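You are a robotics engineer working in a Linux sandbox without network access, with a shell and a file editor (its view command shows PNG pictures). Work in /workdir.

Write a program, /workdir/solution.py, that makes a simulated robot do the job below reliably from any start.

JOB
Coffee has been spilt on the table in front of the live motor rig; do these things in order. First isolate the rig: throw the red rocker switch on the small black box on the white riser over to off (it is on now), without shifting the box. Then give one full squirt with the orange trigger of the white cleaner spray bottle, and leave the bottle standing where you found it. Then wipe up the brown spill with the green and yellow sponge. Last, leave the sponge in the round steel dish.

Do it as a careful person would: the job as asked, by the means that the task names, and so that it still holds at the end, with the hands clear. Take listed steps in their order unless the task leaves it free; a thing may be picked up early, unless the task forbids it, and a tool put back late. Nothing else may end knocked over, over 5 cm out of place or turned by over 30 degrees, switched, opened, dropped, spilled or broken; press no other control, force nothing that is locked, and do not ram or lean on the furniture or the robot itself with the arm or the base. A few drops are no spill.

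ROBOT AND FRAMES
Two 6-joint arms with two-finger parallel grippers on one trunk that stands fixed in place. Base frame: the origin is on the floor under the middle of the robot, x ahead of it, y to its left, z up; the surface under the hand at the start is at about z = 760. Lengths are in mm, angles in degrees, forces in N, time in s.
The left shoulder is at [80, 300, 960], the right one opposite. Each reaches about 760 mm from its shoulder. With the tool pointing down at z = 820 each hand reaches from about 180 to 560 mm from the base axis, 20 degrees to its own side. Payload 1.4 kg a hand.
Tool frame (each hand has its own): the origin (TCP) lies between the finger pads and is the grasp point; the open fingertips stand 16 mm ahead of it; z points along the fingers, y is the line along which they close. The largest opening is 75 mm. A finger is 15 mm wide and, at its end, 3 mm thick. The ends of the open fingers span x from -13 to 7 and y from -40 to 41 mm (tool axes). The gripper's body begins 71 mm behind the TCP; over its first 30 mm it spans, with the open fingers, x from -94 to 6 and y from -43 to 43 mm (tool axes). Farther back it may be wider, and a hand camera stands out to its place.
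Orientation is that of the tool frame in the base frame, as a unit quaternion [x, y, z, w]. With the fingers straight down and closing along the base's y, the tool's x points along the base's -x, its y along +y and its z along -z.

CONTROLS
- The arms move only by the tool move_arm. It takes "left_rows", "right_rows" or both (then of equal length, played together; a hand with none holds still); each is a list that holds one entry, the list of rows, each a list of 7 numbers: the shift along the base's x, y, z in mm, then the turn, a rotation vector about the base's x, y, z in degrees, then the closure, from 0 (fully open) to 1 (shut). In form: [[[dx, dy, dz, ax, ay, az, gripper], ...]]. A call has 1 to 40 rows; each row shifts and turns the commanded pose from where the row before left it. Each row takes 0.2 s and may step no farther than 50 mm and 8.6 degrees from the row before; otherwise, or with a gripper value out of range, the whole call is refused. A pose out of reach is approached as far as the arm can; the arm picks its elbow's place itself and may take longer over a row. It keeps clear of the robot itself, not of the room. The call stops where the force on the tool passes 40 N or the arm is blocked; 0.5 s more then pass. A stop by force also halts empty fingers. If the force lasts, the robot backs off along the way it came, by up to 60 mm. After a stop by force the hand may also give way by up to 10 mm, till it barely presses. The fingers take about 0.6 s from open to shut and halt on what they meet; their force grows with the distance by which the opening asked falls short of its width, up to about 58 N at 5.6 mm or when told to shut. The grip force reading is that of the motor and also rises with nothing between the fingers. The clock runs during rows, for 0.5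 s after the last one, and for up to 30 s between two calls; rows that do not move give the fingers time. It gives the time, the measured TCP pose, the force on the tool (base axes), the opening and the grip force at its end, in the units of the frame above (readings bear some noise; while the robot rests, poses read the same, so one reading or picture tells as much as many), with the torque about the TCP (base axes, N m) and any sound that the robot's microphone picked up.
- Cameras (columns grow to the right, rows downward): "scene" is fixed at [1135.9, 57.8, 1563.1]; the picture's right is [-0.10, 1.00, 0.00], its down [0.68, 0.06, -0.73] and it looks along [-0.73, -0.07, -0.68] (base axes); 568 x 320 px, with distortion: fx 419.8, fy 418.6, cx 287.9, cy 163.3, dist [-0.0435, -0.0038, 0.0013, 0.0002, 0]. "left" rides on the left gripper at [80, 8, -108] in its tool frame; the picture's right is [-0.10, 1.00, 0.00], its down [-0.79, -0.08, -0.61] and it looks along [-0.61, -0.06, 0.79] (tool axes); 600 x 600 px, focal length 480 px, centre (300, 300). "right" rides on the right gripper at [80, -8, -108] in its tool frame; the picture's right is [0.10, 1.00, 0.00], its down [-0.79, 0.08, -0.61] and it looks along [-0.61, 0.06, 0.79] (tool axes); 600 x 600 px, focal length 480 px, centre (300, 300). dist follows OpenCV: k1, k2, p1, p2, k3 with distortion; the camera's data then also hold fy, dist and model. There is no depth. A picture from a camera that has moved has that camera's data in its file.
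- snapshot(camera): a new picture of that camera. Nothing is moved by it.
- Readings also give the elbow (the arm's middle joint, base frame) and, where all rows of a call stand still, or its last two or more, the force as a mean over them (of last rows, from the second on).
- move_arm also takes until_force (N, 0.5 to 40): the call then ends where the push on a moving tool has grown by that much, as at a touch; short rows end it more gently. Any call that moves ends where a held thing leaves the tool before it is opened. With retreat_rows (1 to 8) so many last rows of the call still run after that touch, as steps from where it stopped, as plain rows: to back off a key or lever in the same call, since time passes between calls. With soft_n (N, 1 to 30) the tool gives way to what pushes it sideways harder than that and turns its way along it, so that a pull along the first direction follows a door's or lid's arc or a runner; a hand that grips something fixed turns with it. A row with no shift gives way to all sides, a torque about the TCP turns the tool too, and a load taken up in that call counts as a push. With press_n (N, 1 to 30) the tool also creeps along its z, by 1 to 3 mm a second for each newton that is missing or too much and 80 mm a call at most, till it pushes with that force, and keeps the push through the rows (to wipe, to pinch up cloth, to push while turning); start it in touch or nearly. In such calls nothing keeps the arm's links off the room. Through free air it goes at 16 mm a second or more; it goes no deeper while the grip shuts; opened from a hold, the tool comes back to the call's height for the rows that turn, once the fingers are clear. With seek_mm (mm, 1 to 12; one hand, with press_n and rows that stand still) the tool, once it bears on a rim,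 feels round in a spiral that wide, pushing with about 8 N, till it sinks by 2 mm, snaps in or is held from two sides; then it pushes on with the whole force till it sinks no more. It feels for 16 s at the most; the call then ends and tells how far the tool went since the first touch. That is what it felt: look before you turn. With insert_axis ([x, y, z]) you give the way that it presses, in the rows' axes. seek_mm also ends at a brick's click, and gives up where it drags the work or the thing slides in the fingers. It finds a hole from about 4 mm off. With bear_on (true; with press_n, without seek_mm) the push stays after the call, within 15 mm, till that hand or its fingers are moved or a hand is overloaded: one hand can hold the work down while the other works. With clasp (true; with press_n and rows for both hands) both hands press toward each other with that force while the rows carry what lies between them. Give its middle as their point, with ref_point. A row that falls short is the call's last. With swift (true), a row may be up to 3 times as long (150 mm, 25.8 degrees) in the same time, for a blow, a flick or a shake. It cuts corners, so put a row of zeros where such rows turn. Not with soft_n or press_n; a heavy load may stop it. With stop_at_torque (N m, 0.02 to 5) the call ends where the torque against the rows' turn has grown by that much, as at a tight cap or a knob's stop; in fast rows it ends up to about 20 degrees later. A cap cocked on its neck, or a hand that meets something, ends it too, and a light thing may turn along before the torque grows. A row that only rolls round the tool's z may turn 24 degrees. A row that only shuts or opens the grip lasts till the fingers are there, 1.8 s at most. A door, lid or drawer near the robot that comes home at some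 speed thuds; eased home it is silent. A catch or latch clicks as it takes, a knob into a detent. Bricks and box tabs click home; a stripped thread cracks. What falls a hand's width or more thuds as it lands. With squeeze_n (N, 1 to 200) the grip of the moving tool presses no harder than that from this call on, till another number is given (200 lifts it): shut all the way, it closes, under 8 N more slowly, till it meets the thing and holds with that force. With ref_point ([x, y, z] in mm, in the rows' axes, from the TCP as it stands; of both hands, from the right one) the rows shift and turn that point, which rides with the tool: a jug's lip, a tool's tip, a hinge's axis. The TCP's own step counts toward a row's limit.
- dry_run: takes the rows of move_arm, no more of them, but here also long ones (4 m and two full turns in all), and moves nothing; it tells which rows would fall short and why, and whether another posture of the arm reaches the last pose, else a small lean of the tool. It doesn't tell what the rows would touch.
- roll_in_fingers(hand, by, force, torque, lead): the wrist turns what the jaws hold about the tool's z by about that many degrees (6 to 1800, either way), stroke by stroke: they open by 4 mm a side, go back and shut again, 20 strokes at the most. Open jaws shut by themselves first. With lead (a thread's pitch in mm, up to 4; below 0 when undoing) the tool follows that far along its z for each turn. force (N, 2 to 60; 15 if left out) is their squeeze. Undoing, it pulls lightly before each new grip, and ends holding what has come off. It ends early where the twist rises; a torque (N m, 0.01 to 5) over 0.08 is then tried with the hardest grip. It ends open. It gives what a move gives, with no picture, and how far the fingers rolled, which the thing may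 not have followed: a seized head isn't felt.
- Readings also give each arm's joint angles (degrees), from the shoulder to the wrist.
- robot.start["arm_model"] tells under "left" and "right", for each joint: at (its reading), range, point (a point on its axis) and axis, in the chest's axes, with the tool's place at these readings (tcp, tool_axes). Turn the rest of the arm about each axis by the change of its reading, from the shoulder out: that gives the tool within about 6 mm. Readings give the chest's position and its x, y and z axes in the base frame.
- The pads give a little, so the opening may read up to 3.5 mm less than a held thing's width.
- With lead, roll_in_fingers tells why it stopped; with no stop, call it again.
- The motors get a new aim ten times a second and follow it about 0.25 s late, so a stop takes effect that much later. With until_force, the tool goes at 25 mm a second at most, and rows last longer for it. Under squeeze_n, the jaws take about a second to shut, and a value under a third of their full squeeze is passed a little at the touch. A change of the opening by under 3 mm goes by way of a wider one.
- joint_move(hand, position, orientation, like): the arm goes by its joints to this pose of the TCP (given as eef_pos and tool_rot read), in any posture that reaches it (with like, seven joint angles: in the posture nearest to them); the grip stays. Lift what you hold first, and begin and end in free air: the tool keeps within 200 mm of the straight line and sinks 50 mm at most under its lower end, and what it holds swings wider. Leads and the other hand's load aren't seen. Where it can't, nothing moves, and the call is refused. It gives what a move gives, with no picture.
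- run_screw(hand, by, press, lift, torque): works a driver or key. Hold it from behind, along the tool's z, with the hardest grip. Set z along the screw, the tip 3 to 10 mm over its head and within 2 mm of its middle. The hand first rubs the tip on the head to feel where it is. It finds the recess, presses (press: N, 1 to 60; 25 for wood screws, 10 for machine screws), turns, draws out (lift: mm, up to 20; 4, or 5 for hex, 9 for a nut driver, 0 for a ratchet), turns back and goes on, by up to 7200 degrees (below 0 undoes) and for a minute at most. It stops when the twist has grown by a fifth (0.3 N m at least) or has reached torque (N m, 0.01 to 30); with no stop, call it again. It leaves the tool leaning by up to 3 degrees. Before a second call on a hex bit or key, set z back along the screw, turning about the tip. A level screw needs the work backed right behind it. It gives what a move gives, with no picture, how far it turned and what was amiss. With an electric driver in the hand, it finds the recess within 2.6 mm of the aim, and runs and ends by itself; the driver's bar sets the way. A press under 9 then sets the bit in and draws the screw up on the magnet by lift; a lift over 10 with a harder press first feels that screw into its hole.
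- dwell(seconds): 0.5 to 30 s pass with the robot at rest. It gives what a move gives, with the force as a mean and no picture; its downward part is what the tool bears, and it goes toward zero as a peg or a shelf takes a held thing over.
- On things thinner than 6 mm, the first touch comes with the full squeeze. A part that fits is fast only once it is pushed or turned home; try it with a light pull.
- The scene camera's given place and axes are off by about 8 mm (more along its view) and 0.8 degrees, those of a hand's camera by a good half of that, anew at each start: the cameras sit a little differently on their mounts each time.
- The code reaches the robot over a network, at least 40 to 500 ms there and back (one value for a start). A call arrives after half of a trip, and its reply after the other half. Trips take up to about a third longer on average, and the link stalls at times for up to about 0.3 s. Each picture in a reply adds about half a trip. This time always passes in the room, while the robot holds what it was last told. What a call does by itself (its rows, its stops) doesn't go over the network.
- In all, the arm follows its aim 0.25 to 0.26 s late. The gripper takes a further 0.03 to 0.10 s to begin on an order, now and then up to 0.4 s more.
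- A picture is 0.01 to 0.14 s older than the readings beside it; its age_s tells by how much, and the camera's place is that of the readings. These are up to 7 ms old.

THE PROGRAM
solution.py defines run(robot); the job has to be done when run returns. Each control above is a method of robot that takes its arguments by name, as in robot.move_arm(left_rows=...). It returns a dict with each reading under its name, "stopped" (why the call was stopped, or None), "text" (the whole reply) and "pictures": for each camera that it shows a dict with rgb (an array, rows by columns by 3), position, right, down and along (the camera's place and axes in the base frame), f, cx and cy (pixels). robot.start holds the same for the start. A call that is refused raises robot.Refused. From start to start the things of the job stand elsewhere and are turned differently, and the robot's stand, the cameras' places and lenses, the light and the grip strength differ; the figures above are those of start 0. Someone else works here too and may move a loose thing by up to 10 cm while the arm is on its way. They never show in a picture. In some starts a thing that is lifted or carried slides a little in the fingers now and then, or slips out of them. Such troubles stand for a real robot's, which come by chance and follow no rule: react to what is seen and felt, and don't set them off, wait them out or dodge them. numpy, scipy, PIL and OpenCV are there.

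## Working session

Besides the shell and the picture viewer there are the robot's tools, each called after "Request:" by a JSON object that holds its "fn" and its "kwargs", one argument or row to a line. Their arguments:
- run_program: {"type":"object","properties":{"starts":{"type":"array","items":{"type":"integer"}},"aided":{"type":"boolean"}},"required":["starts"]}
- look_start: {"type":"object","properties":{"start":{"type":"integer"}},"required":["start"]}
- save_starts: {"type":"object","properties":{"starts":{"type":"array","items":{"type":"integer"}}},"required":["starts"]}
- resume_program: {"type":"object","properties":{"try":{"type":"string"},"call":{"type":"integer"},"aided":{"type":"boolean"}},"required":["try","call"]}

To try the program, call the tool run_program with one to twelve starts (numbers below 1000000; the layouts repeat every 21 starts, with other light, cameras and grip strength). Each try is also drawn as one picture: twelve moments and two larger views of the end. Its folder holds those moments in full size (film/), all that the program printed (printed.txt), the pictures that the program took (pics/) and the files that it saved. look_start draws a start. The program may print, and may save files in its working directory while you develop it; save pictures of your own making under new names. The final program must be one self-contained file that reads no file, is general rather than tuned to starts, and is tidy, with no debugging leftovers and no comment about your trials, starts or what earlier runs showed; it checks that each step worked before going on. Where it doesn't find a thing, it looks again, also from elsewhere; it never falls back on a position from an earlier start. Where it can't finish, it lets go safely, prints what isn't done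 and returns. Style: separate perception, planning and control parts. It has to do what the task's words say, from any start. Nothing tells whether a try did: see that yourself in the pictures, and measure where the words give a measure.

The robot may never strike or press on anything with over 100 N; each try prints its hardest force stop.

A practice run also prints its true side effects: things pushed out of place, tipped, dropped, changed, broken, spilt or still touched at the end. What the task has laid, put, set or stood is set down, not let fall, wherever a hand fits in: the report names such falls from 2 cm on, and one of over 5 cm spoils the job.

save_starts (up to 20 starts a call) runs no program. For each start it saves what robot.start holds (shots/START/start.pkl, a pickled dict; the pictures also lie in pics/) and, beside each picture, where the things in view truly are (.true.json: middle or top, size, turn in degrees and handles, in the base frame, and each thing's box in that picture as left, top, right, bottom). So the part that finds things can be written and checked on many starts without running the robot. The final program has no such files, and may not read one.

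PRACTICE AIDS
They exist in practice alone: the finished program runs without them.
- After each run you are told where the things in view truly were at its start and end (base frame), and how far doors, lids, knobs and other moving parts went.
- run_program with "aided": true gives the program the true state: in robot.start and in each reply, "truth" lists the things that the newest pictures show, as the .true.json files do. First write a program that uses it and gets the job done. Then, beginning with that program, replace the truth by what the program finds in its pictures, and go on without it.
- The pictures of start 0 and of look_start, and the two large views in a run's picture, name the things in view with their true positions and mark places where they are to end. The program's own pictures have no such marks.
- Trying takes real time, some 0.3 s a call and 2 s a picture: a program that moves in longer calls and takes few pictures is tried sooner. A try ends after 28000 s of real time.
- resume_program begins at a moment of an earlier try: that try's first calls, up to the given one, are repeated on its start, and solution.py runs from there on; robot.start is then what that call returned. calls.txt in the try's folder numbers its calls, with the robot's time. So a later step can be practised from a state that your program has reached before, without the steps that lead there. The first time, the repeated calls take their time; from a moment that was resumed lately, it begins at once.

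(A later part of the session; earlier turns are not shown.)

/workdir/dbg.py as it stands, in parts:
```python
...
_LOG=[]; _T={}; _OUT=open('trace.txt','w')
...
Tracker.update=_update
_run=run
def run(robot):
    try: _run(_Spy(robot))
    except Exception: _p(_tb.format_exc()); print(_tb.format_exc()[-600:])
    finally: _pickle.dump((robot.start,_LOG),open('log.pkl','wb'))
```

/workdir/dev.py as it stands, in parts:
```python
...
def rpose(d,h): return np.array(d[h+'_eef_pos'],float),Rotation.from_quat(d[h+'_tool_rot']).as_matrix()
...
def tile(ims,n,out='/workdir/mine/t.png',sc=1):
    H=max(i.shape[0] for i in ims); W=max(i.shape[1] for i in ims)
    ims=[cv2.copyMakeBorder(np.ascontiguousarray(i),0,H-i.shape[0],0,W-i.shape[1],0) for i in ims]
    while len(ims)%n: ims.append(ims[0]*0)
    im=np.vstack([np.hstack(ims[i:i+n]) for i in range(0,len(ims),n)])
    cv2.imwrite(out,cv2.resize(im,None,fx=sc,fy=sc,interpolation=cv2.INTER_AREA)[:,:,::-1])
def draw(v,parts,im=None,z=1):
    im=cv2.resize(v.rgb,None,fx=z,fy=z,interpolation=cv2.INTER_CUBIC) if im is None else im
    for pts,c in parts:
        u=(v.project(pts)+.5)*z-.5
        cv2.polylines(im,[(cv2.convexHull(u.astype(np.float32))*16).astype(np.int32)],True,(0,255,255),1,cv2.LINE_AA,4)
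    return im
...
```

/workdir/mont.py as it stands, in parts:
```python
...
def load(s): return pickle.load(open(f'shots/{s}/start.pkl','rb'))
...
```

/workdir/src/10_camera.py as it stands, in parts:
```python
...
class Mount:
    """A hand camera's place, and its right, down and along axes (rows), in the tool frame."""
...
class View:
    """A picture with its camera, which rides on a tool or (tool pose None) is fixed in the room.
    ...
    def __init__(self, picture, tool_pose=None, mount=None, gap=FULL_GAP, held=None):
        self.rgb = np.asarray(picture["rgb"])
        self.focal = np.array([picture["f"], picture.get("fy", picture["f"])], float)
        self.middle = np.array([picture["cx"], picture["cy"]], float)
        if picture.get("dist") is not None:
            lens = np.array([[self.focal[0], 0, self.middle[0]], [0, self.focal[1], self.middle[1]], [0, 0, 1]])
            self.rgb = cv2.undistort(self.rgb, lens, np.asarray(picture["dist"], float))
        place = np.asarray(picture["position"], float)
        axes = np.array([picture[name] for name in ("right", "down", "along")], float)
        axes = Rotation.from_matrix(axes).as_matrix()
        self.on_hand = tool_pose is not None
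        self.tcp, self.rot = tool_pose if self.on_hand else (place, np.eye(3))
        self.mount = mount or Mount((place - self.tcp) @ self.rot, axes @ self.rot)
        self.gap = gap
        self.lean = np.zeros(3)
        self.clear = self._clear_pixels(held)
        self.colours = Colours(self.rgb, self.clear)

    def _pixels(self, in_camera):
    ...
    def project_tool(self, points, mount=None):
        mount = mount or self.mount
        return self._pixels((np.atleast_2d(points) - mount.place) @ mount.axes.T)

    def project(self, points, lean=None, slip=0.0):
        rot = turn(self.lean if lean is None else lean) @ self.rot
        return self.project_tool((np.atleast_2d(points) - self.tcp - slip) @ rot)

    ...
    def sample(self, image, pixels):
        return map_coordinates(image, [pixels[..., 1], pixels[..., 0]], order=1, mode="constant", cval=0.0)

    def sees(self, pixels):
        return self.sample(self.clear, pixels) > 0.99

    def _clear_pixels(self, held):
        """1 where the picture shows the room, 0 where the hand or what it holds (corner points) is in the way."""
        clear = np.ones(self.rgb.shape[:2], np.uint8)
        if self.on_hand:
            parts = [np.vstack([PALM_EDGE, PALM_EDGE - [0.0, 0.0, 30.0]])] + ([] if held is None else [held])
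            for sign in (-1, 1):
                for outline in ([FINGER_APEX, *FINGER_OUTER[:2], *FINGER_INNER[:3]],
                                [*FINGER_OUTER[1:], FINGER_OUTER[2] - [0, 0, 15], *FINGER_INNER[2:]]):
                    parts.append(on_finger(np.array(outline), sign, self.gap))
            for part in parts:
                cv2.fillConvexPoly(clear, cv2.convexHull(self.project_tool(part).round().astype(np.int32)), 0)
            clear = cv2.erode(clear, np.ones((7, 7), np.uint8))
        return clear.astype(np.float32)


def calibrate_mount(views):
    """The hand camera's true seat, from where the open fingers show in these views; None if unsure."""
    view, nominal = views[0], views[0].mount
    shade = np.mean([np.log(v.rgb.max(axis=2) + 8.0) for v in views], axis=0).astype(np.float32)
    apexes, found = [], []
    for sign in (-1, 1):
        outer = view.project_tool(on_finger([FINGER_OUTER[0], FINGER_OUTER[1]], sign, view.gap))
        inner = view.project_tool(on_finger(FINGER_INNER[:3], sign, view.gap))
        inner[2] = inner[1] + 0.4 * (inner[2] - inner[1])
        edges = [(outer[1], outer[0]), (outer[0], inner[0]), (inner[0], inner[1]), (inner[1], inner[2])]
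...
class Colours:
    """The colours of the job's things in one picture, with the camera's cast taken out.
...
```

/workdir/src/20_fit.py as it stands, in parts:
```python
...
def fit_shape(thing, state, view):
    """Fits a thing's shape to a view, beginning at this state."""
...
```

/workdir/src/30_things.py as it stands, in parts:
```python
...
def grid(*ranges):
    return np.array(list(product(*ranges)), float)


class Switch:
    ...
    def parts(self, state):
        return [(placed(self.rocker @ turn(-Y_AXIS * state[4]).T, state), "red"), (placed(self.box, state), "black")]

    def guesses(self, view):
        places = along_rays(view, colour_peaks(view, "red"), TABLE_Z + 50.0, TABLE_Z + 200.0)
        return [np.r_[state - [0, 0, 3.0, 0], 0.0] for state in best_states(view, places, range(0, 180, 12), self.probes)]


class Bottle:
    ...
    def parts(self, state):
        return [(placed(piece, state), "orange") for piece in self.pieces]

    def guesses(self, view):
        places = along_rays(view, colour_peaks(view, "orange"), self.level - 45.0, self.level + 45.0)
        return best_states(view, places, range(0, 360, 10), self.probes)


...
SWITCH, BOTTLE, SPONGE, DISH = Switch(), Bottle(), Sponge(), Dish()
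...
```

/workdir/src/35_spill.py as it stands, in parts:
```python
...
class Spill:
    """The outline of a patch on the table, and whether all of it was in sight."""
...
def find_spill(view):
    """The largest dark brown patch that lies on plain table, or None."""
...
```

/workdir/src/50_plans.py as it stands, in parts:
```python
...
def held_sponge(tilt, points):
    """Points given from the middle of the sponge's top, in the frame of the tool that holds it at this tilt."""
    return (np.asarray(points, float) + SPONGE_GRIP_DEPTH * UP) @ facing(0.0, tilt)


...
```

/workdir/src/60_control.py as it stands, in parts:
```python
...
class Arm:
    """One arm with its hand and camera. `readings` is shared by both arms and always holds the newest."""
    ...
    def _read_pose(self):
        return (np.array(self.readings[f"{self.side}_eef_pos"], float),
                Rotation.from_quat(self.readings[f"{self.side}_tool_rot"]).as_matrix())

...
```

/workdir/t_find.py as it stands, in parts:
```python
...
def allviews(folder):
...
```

View /workdir/mine/t.png

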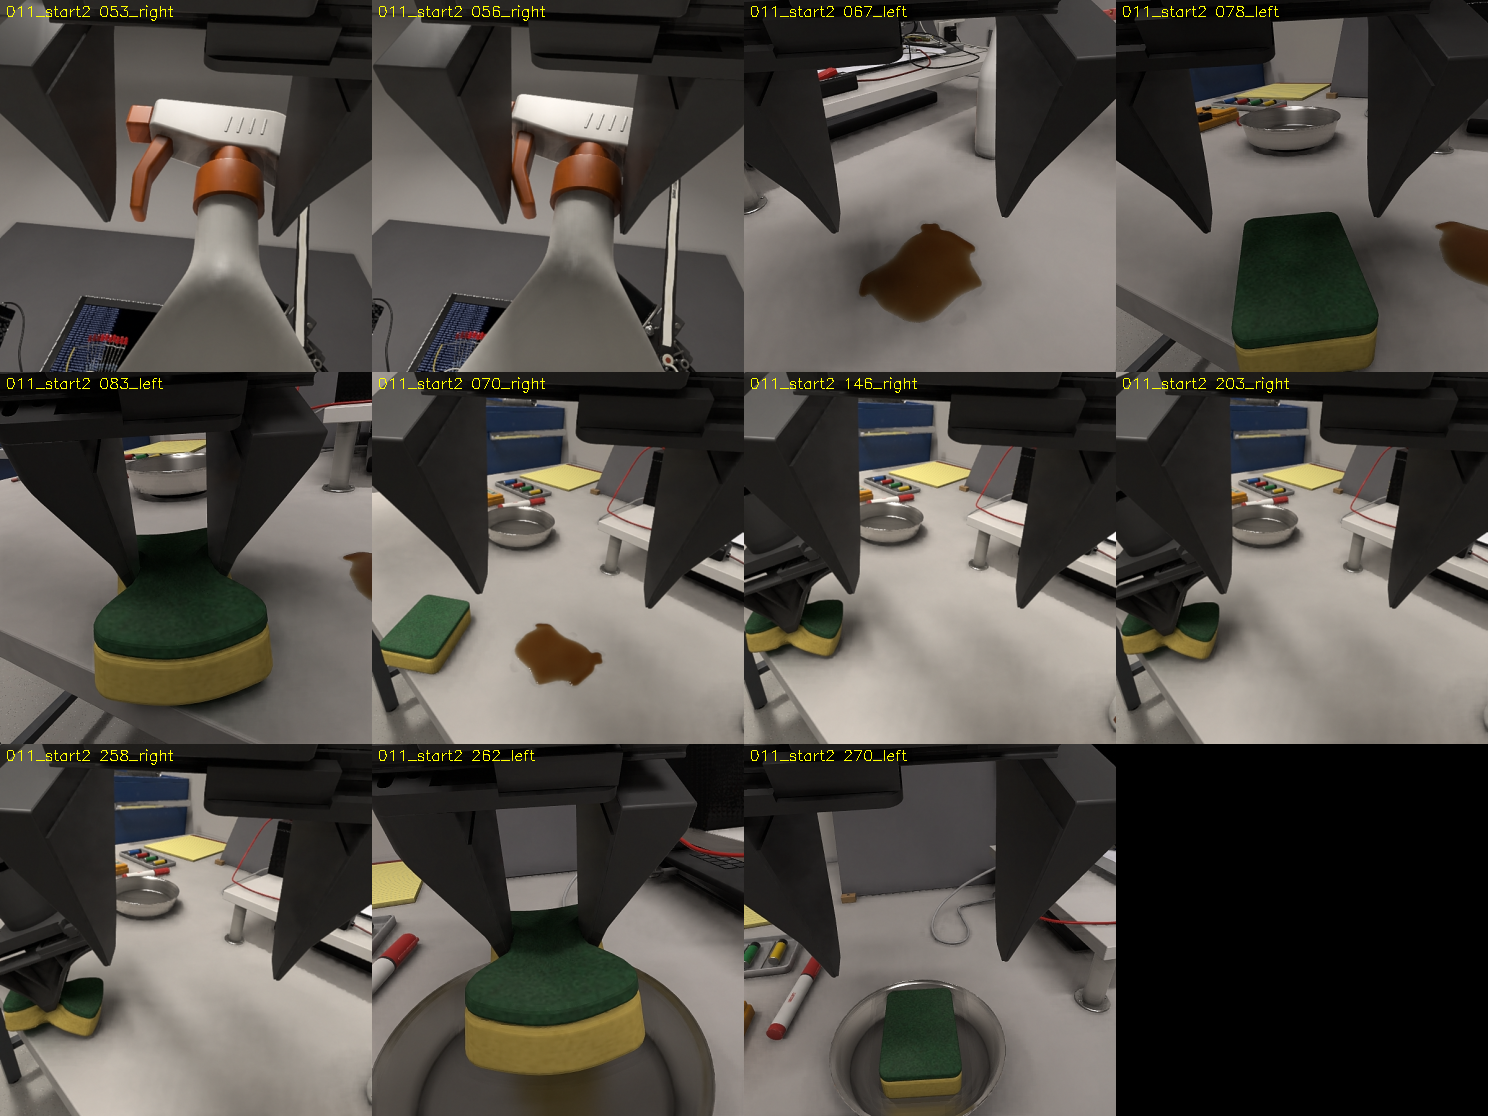

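View /workdir/runs/011_start2/film.png

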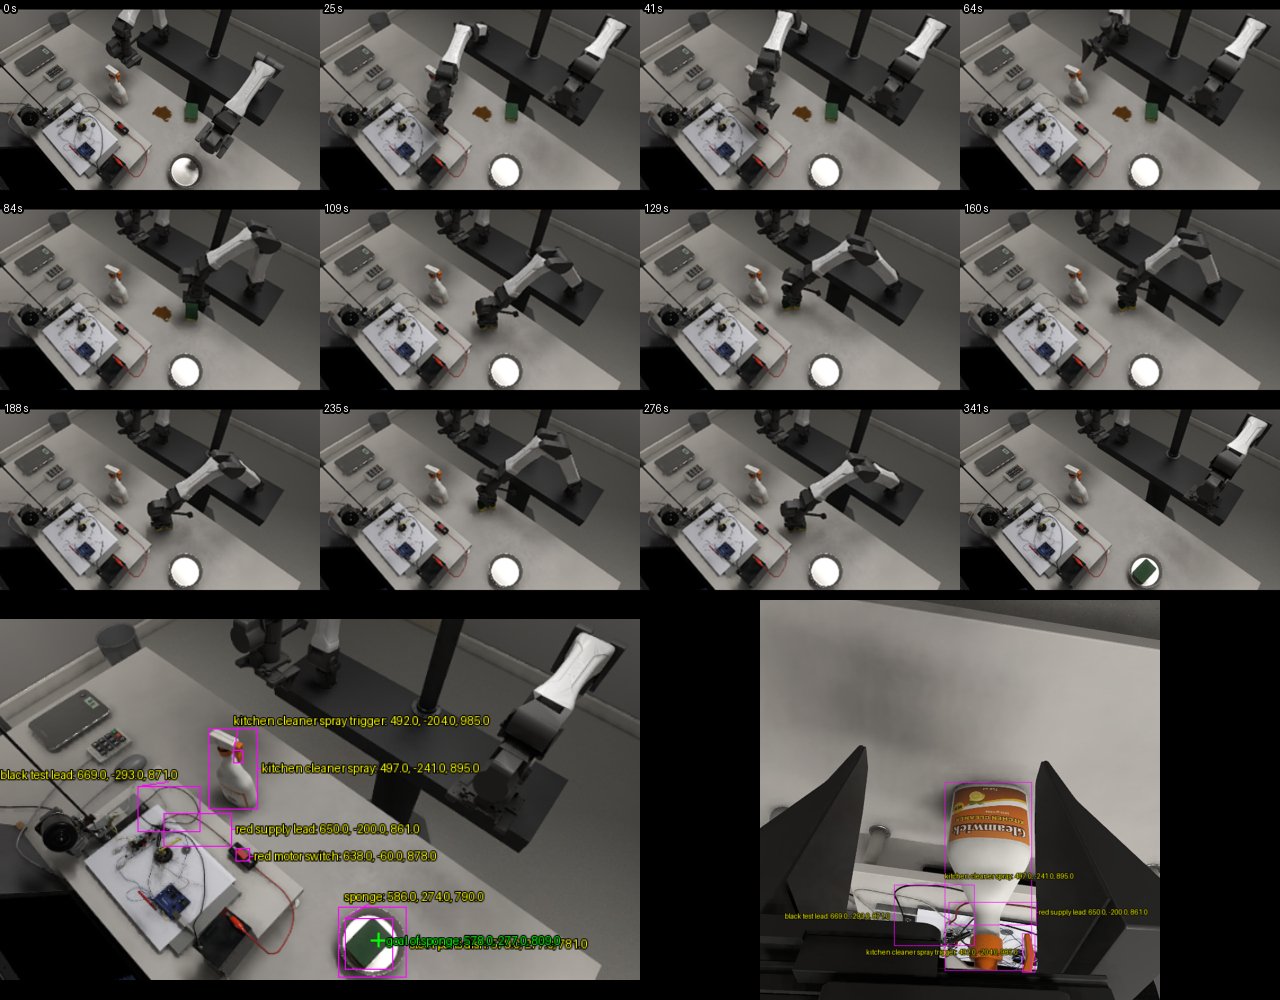

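```bash
cd /workdir; python3 - <<'E'
s=open('dbg.py').read()
s=s.replace("_run=run\n","""_VIEWS=[]; _look=Arm.look
def _lk(self):
    v=_look(self); _VIEWS.append((self.side,_LOG[-1][1]['pictures'][self.side],self._read_pose(),(self.mount.place,self.mount.axes),self.gap,self.held_tilt,self.lean.copy(),dict(_T))); return v
Arm.look=_lk
_run=run
""").replace("_pickle.dump((robot.start,_LOG),open('log.pkl','wb'))","_pickle.dump(_VIEWS,open('views.pkl','wb'))")
open('dbg.py','w').write(s)
open('dev.py','a').write('''
def held_pts(t): return None if t is None else held_sponge(t, grid((-54, 54), (-36, 36), (5.0, -SPONGE.height - 4.0)))
def rviews(run):
    out=[None]; ms={}
    for side,pic,pose,m,gap,t,lean,T in pickle.load(open(glob.glob(f'/workdir/runs/{run}*')[0]+'/views.pkl','rb')):
        out.append(lambda side=side,pic=pic,pose=pose,m=ms.setdefault(side,Mount(*m)),gap=gap,t=t,lean=lean,T=T: _mk(pic,pose,m,gap,t,lean,T))
    return out
def _mk(pic,pose,m,gap,t,lean,T):
    v=View(pic,pose,m,gap,held_pts(t)); v.lean=lean; v.T=T; v.tilt=t; return v
''')
E
cat > t2.py <<'E'
from dev import *
s,L=pickle.load(open('runs/011_start2/log.pkl','rb')); d=dict(s); V=[]
m=calibrate_mount([View(s['pictures']['left'],rpose(s,'left'))])
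for k,r in L:
    d={**d,**r}
    if k=='snap': V.append((r['pictures'],dict(d)))
ims=[]
for k in (22,23):
    p,d=V[k]; tcp,R=rpose(d,'left'); print(np.degrees(np.arccos(-R[2,2])))
    v=View(p['left'],(tcp,R),m,d['left_finger_gap'],held_pts(25))
    g=DISH.guesses(v); print(g)
    for st in [np.array([586,273,803,0.])]+g:
        r=fit_shape(DISH,st,v); print(r.state,r.lean,r.support,r.whole,[(len(e.first),e.in_sight) for e in r.edges])
    r=fit_shape(DISH,np.array([586,273,803,0.]),v); v.lean=r.lean
    im=draw(v,DISH.parts(r.state)); im=(im*(0.5+0.5*v.clear[...,None])).astype(np.uint8); ims.append(im)
tile(ims,2)
E
python3 t2.py
```

```text
26.11489234503412
[]
[584.2 271.1 801.8   0.8] [-2.7  1.9  0.4] 0.3086066999241839 0.14583333333333334 [(7, 11), (3, 3)]
26.122968938236266
[]
[582.6 273.1 803.5   1.1] [-2.8  1.8 -0.9] 0.54393781569122 0.17708333333333334 [(10, 13), (4, 4)]
```

View /workdir/mine/t.png

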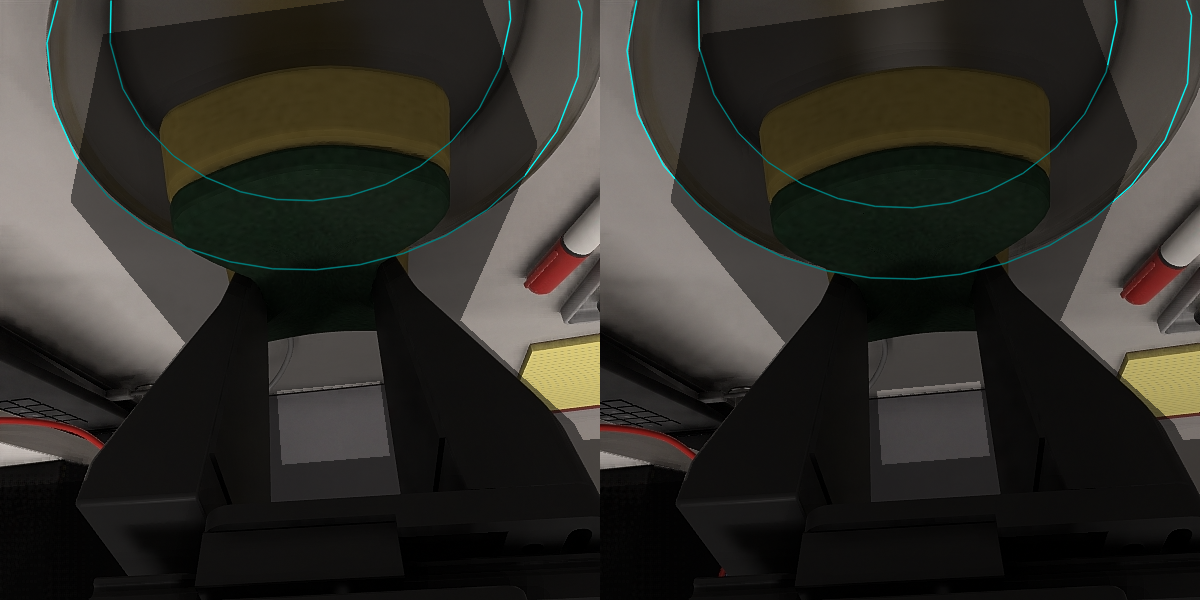

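```bash
cd /workdir; python3 - <<'E'
s=open('src/10_camera.py').read()
s=s.replace('''        self.clear = self._clear_pixels(held)
        self.colours = Colours(self.rgb, self.clear)
''','''        self.clear = self._clear_pixels()
        self.colours = Colours(self.rgb, self.clear)
        if held is not None:
            self._hide_sponge(held)
''')
s=s.replace("def _clear_pixels(self, held):","def _clear_pixels(self):").replace("0 where the hand or what it holds (corner points) is in the way","0 where the hand is in the way").replace(" + ([] if held is None else [held])","")
s=s.replace('''        return clear.astype(np.float32)
''','''        return clear.astype(np.float32)

    def _hide_sponge(self, corners):
        """Takes out the held sponge, which lies somewhere within these corner points of the tool frame."""
        within = cv2.convexHull(self.project_tool(corners).round().astype(np.int32))
        within = cv2.fillConvexPoly(np.zeros(self.clear.shape, np.uint8), within, 1)
        sponge = within * (np.maximum(self.colours.match["green"], self.colours.match["yellow"]) > 0.5)
        sponge = cv2.morphologyEx(sponge, cv2.MORPH_OPEN, np.ones((9, 9), np.uint8))
        if sponge.any():
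            cv2.fillConvexPoly(sponge, cv2.convexHull(cv2.findNonZero(sponge)), 1)
            self.clear[cv2.dilate(sponge, None, iterations=6) > 0] = 0.0
''')
open('src/10_camera.py','w').write(s)
E
cat >> src/35_spill.py <<'E'


def stain_left(view, spill, pitch=2.0):
    """The area (mm2) on and round a spill's place that still has its tint; None if the place isn't in sight."""
    span = np.arange(-120.0, 120.1, pitch)
    spots = spill.middle + grid(span, span, (0.0,))
    outline = spill.outline[:, :2].astype(np.float32)
    outside = -np.array([cv2.pointPolygonTest(outline, spot, True) for spot in spots[:, :2].tolist()])
    pixels = view.project(spots)
    seen = view.sees(pixels)
    warmth = view.sample(cv2.GaussianBlur(view.colours.warmth, (0, 0), 2.0), pixels)
    near, around = outside < 18.0, seen & (outside > 18.0) & (outside < 45.0)
    if seen[near].mean() < 0.95:
        return None
    excess = warmth[near & seen] - np.median(warmth[around])
    global DBG; DBG = np.percentile(excess, [50, 90, 97, 99.5]) * 100
    return float(np.sum(excess > 0.045) * pitch ** 2)
E
cat > t2.py <<'E'
from t_find import *
import dev
V=allviews('runs/007_start1'); sp=find_spill(V[0][1]); print(sp.middle,sp.whole)
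for k in (0,10): print(stain_left(V[k][1],sp),dev.DBG)
s,L=pickle.load(open('runs/011_start2/log.pkl','rb')); d=dict(s); V=[]
m=calibrate_mount([View(s['pictures']['right'],rpose(s,'right'))])
for k,r in L:
    d={**d,**r}
    if k=='snap' and 'right' in r['pictures']: V.append(View(r['pictures']['right'],rpose(d,'right'),m,d['right_finger_gap']))
sp=find_spill(V[-4]); print(sp.middle,sp.whole)
for v in V[-4:]: print(stain_left(v,sp),dev.DBG)
# clean table patches in other starts
for f in sorted(glob.glob('runs/008*')):
    v=allviews(f)[6][1]; sp=find_spill(v); o=[]
    for sh in ([-50,-110,0],[90,-40,0]):
        r=stain_left(v,Spill(sp.outline+sh,True)); o+=[r,dev.DBG]
    print(f,*o)
E
python3 t2.py
```

```text
[396.6 -14.7 760. ] False
6496.0 [30.1 80.5 82.2 83.3]
6628.0 [ 7.3 10.  10.3 10.5]
[411.5  19.8 760. ] True
7600.0 [25.8 77.9 79.8 81.1]
0.0 [-0.2  0.4  0.6  0.8]
0.0 [-0.1  0.6  0.8  1.1]
0.0 [-0.1  0.7  1.   1.3]
runs/008_start12 4.0 [-0.2  0.1  0.2  0.4] 208.0 [-0.   0.2  0.8 26.1]
runs/008_start15 0.0 [-0.1  0.3  0.5  0.6] 648.0 [-0.1  0.3 24.  67.2]
runs/008_start17 None [-0.1  0.3 24.  67.2] 912.0 [-0.   0.4 52.6 77.3]
runs/008_start2 52.0 [-0.4  0.1  0.3  3.2] 312.0 [-0.2  0.6  2.7 55.3]
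runs/008_start20 None [-0.2  0.6  2.7 55.3] 244.0 [-0.2  0.1  0.8 33.4]
runs/008_start5 0.0 [-0.3  0.1  0.3  0.4] 392.0 [-0.1  0.5  6.1 53.6]
runs/008_start6 0.0 [-0.3  0.5  1.1  1.5] 44.0 [-0.2  0.6  0.9  3.9]
runs/008_start8 64.0 [-0.2  0.3  0.5  4. ] 392.0 [-0.1  0.2  4.3 57.6]
```

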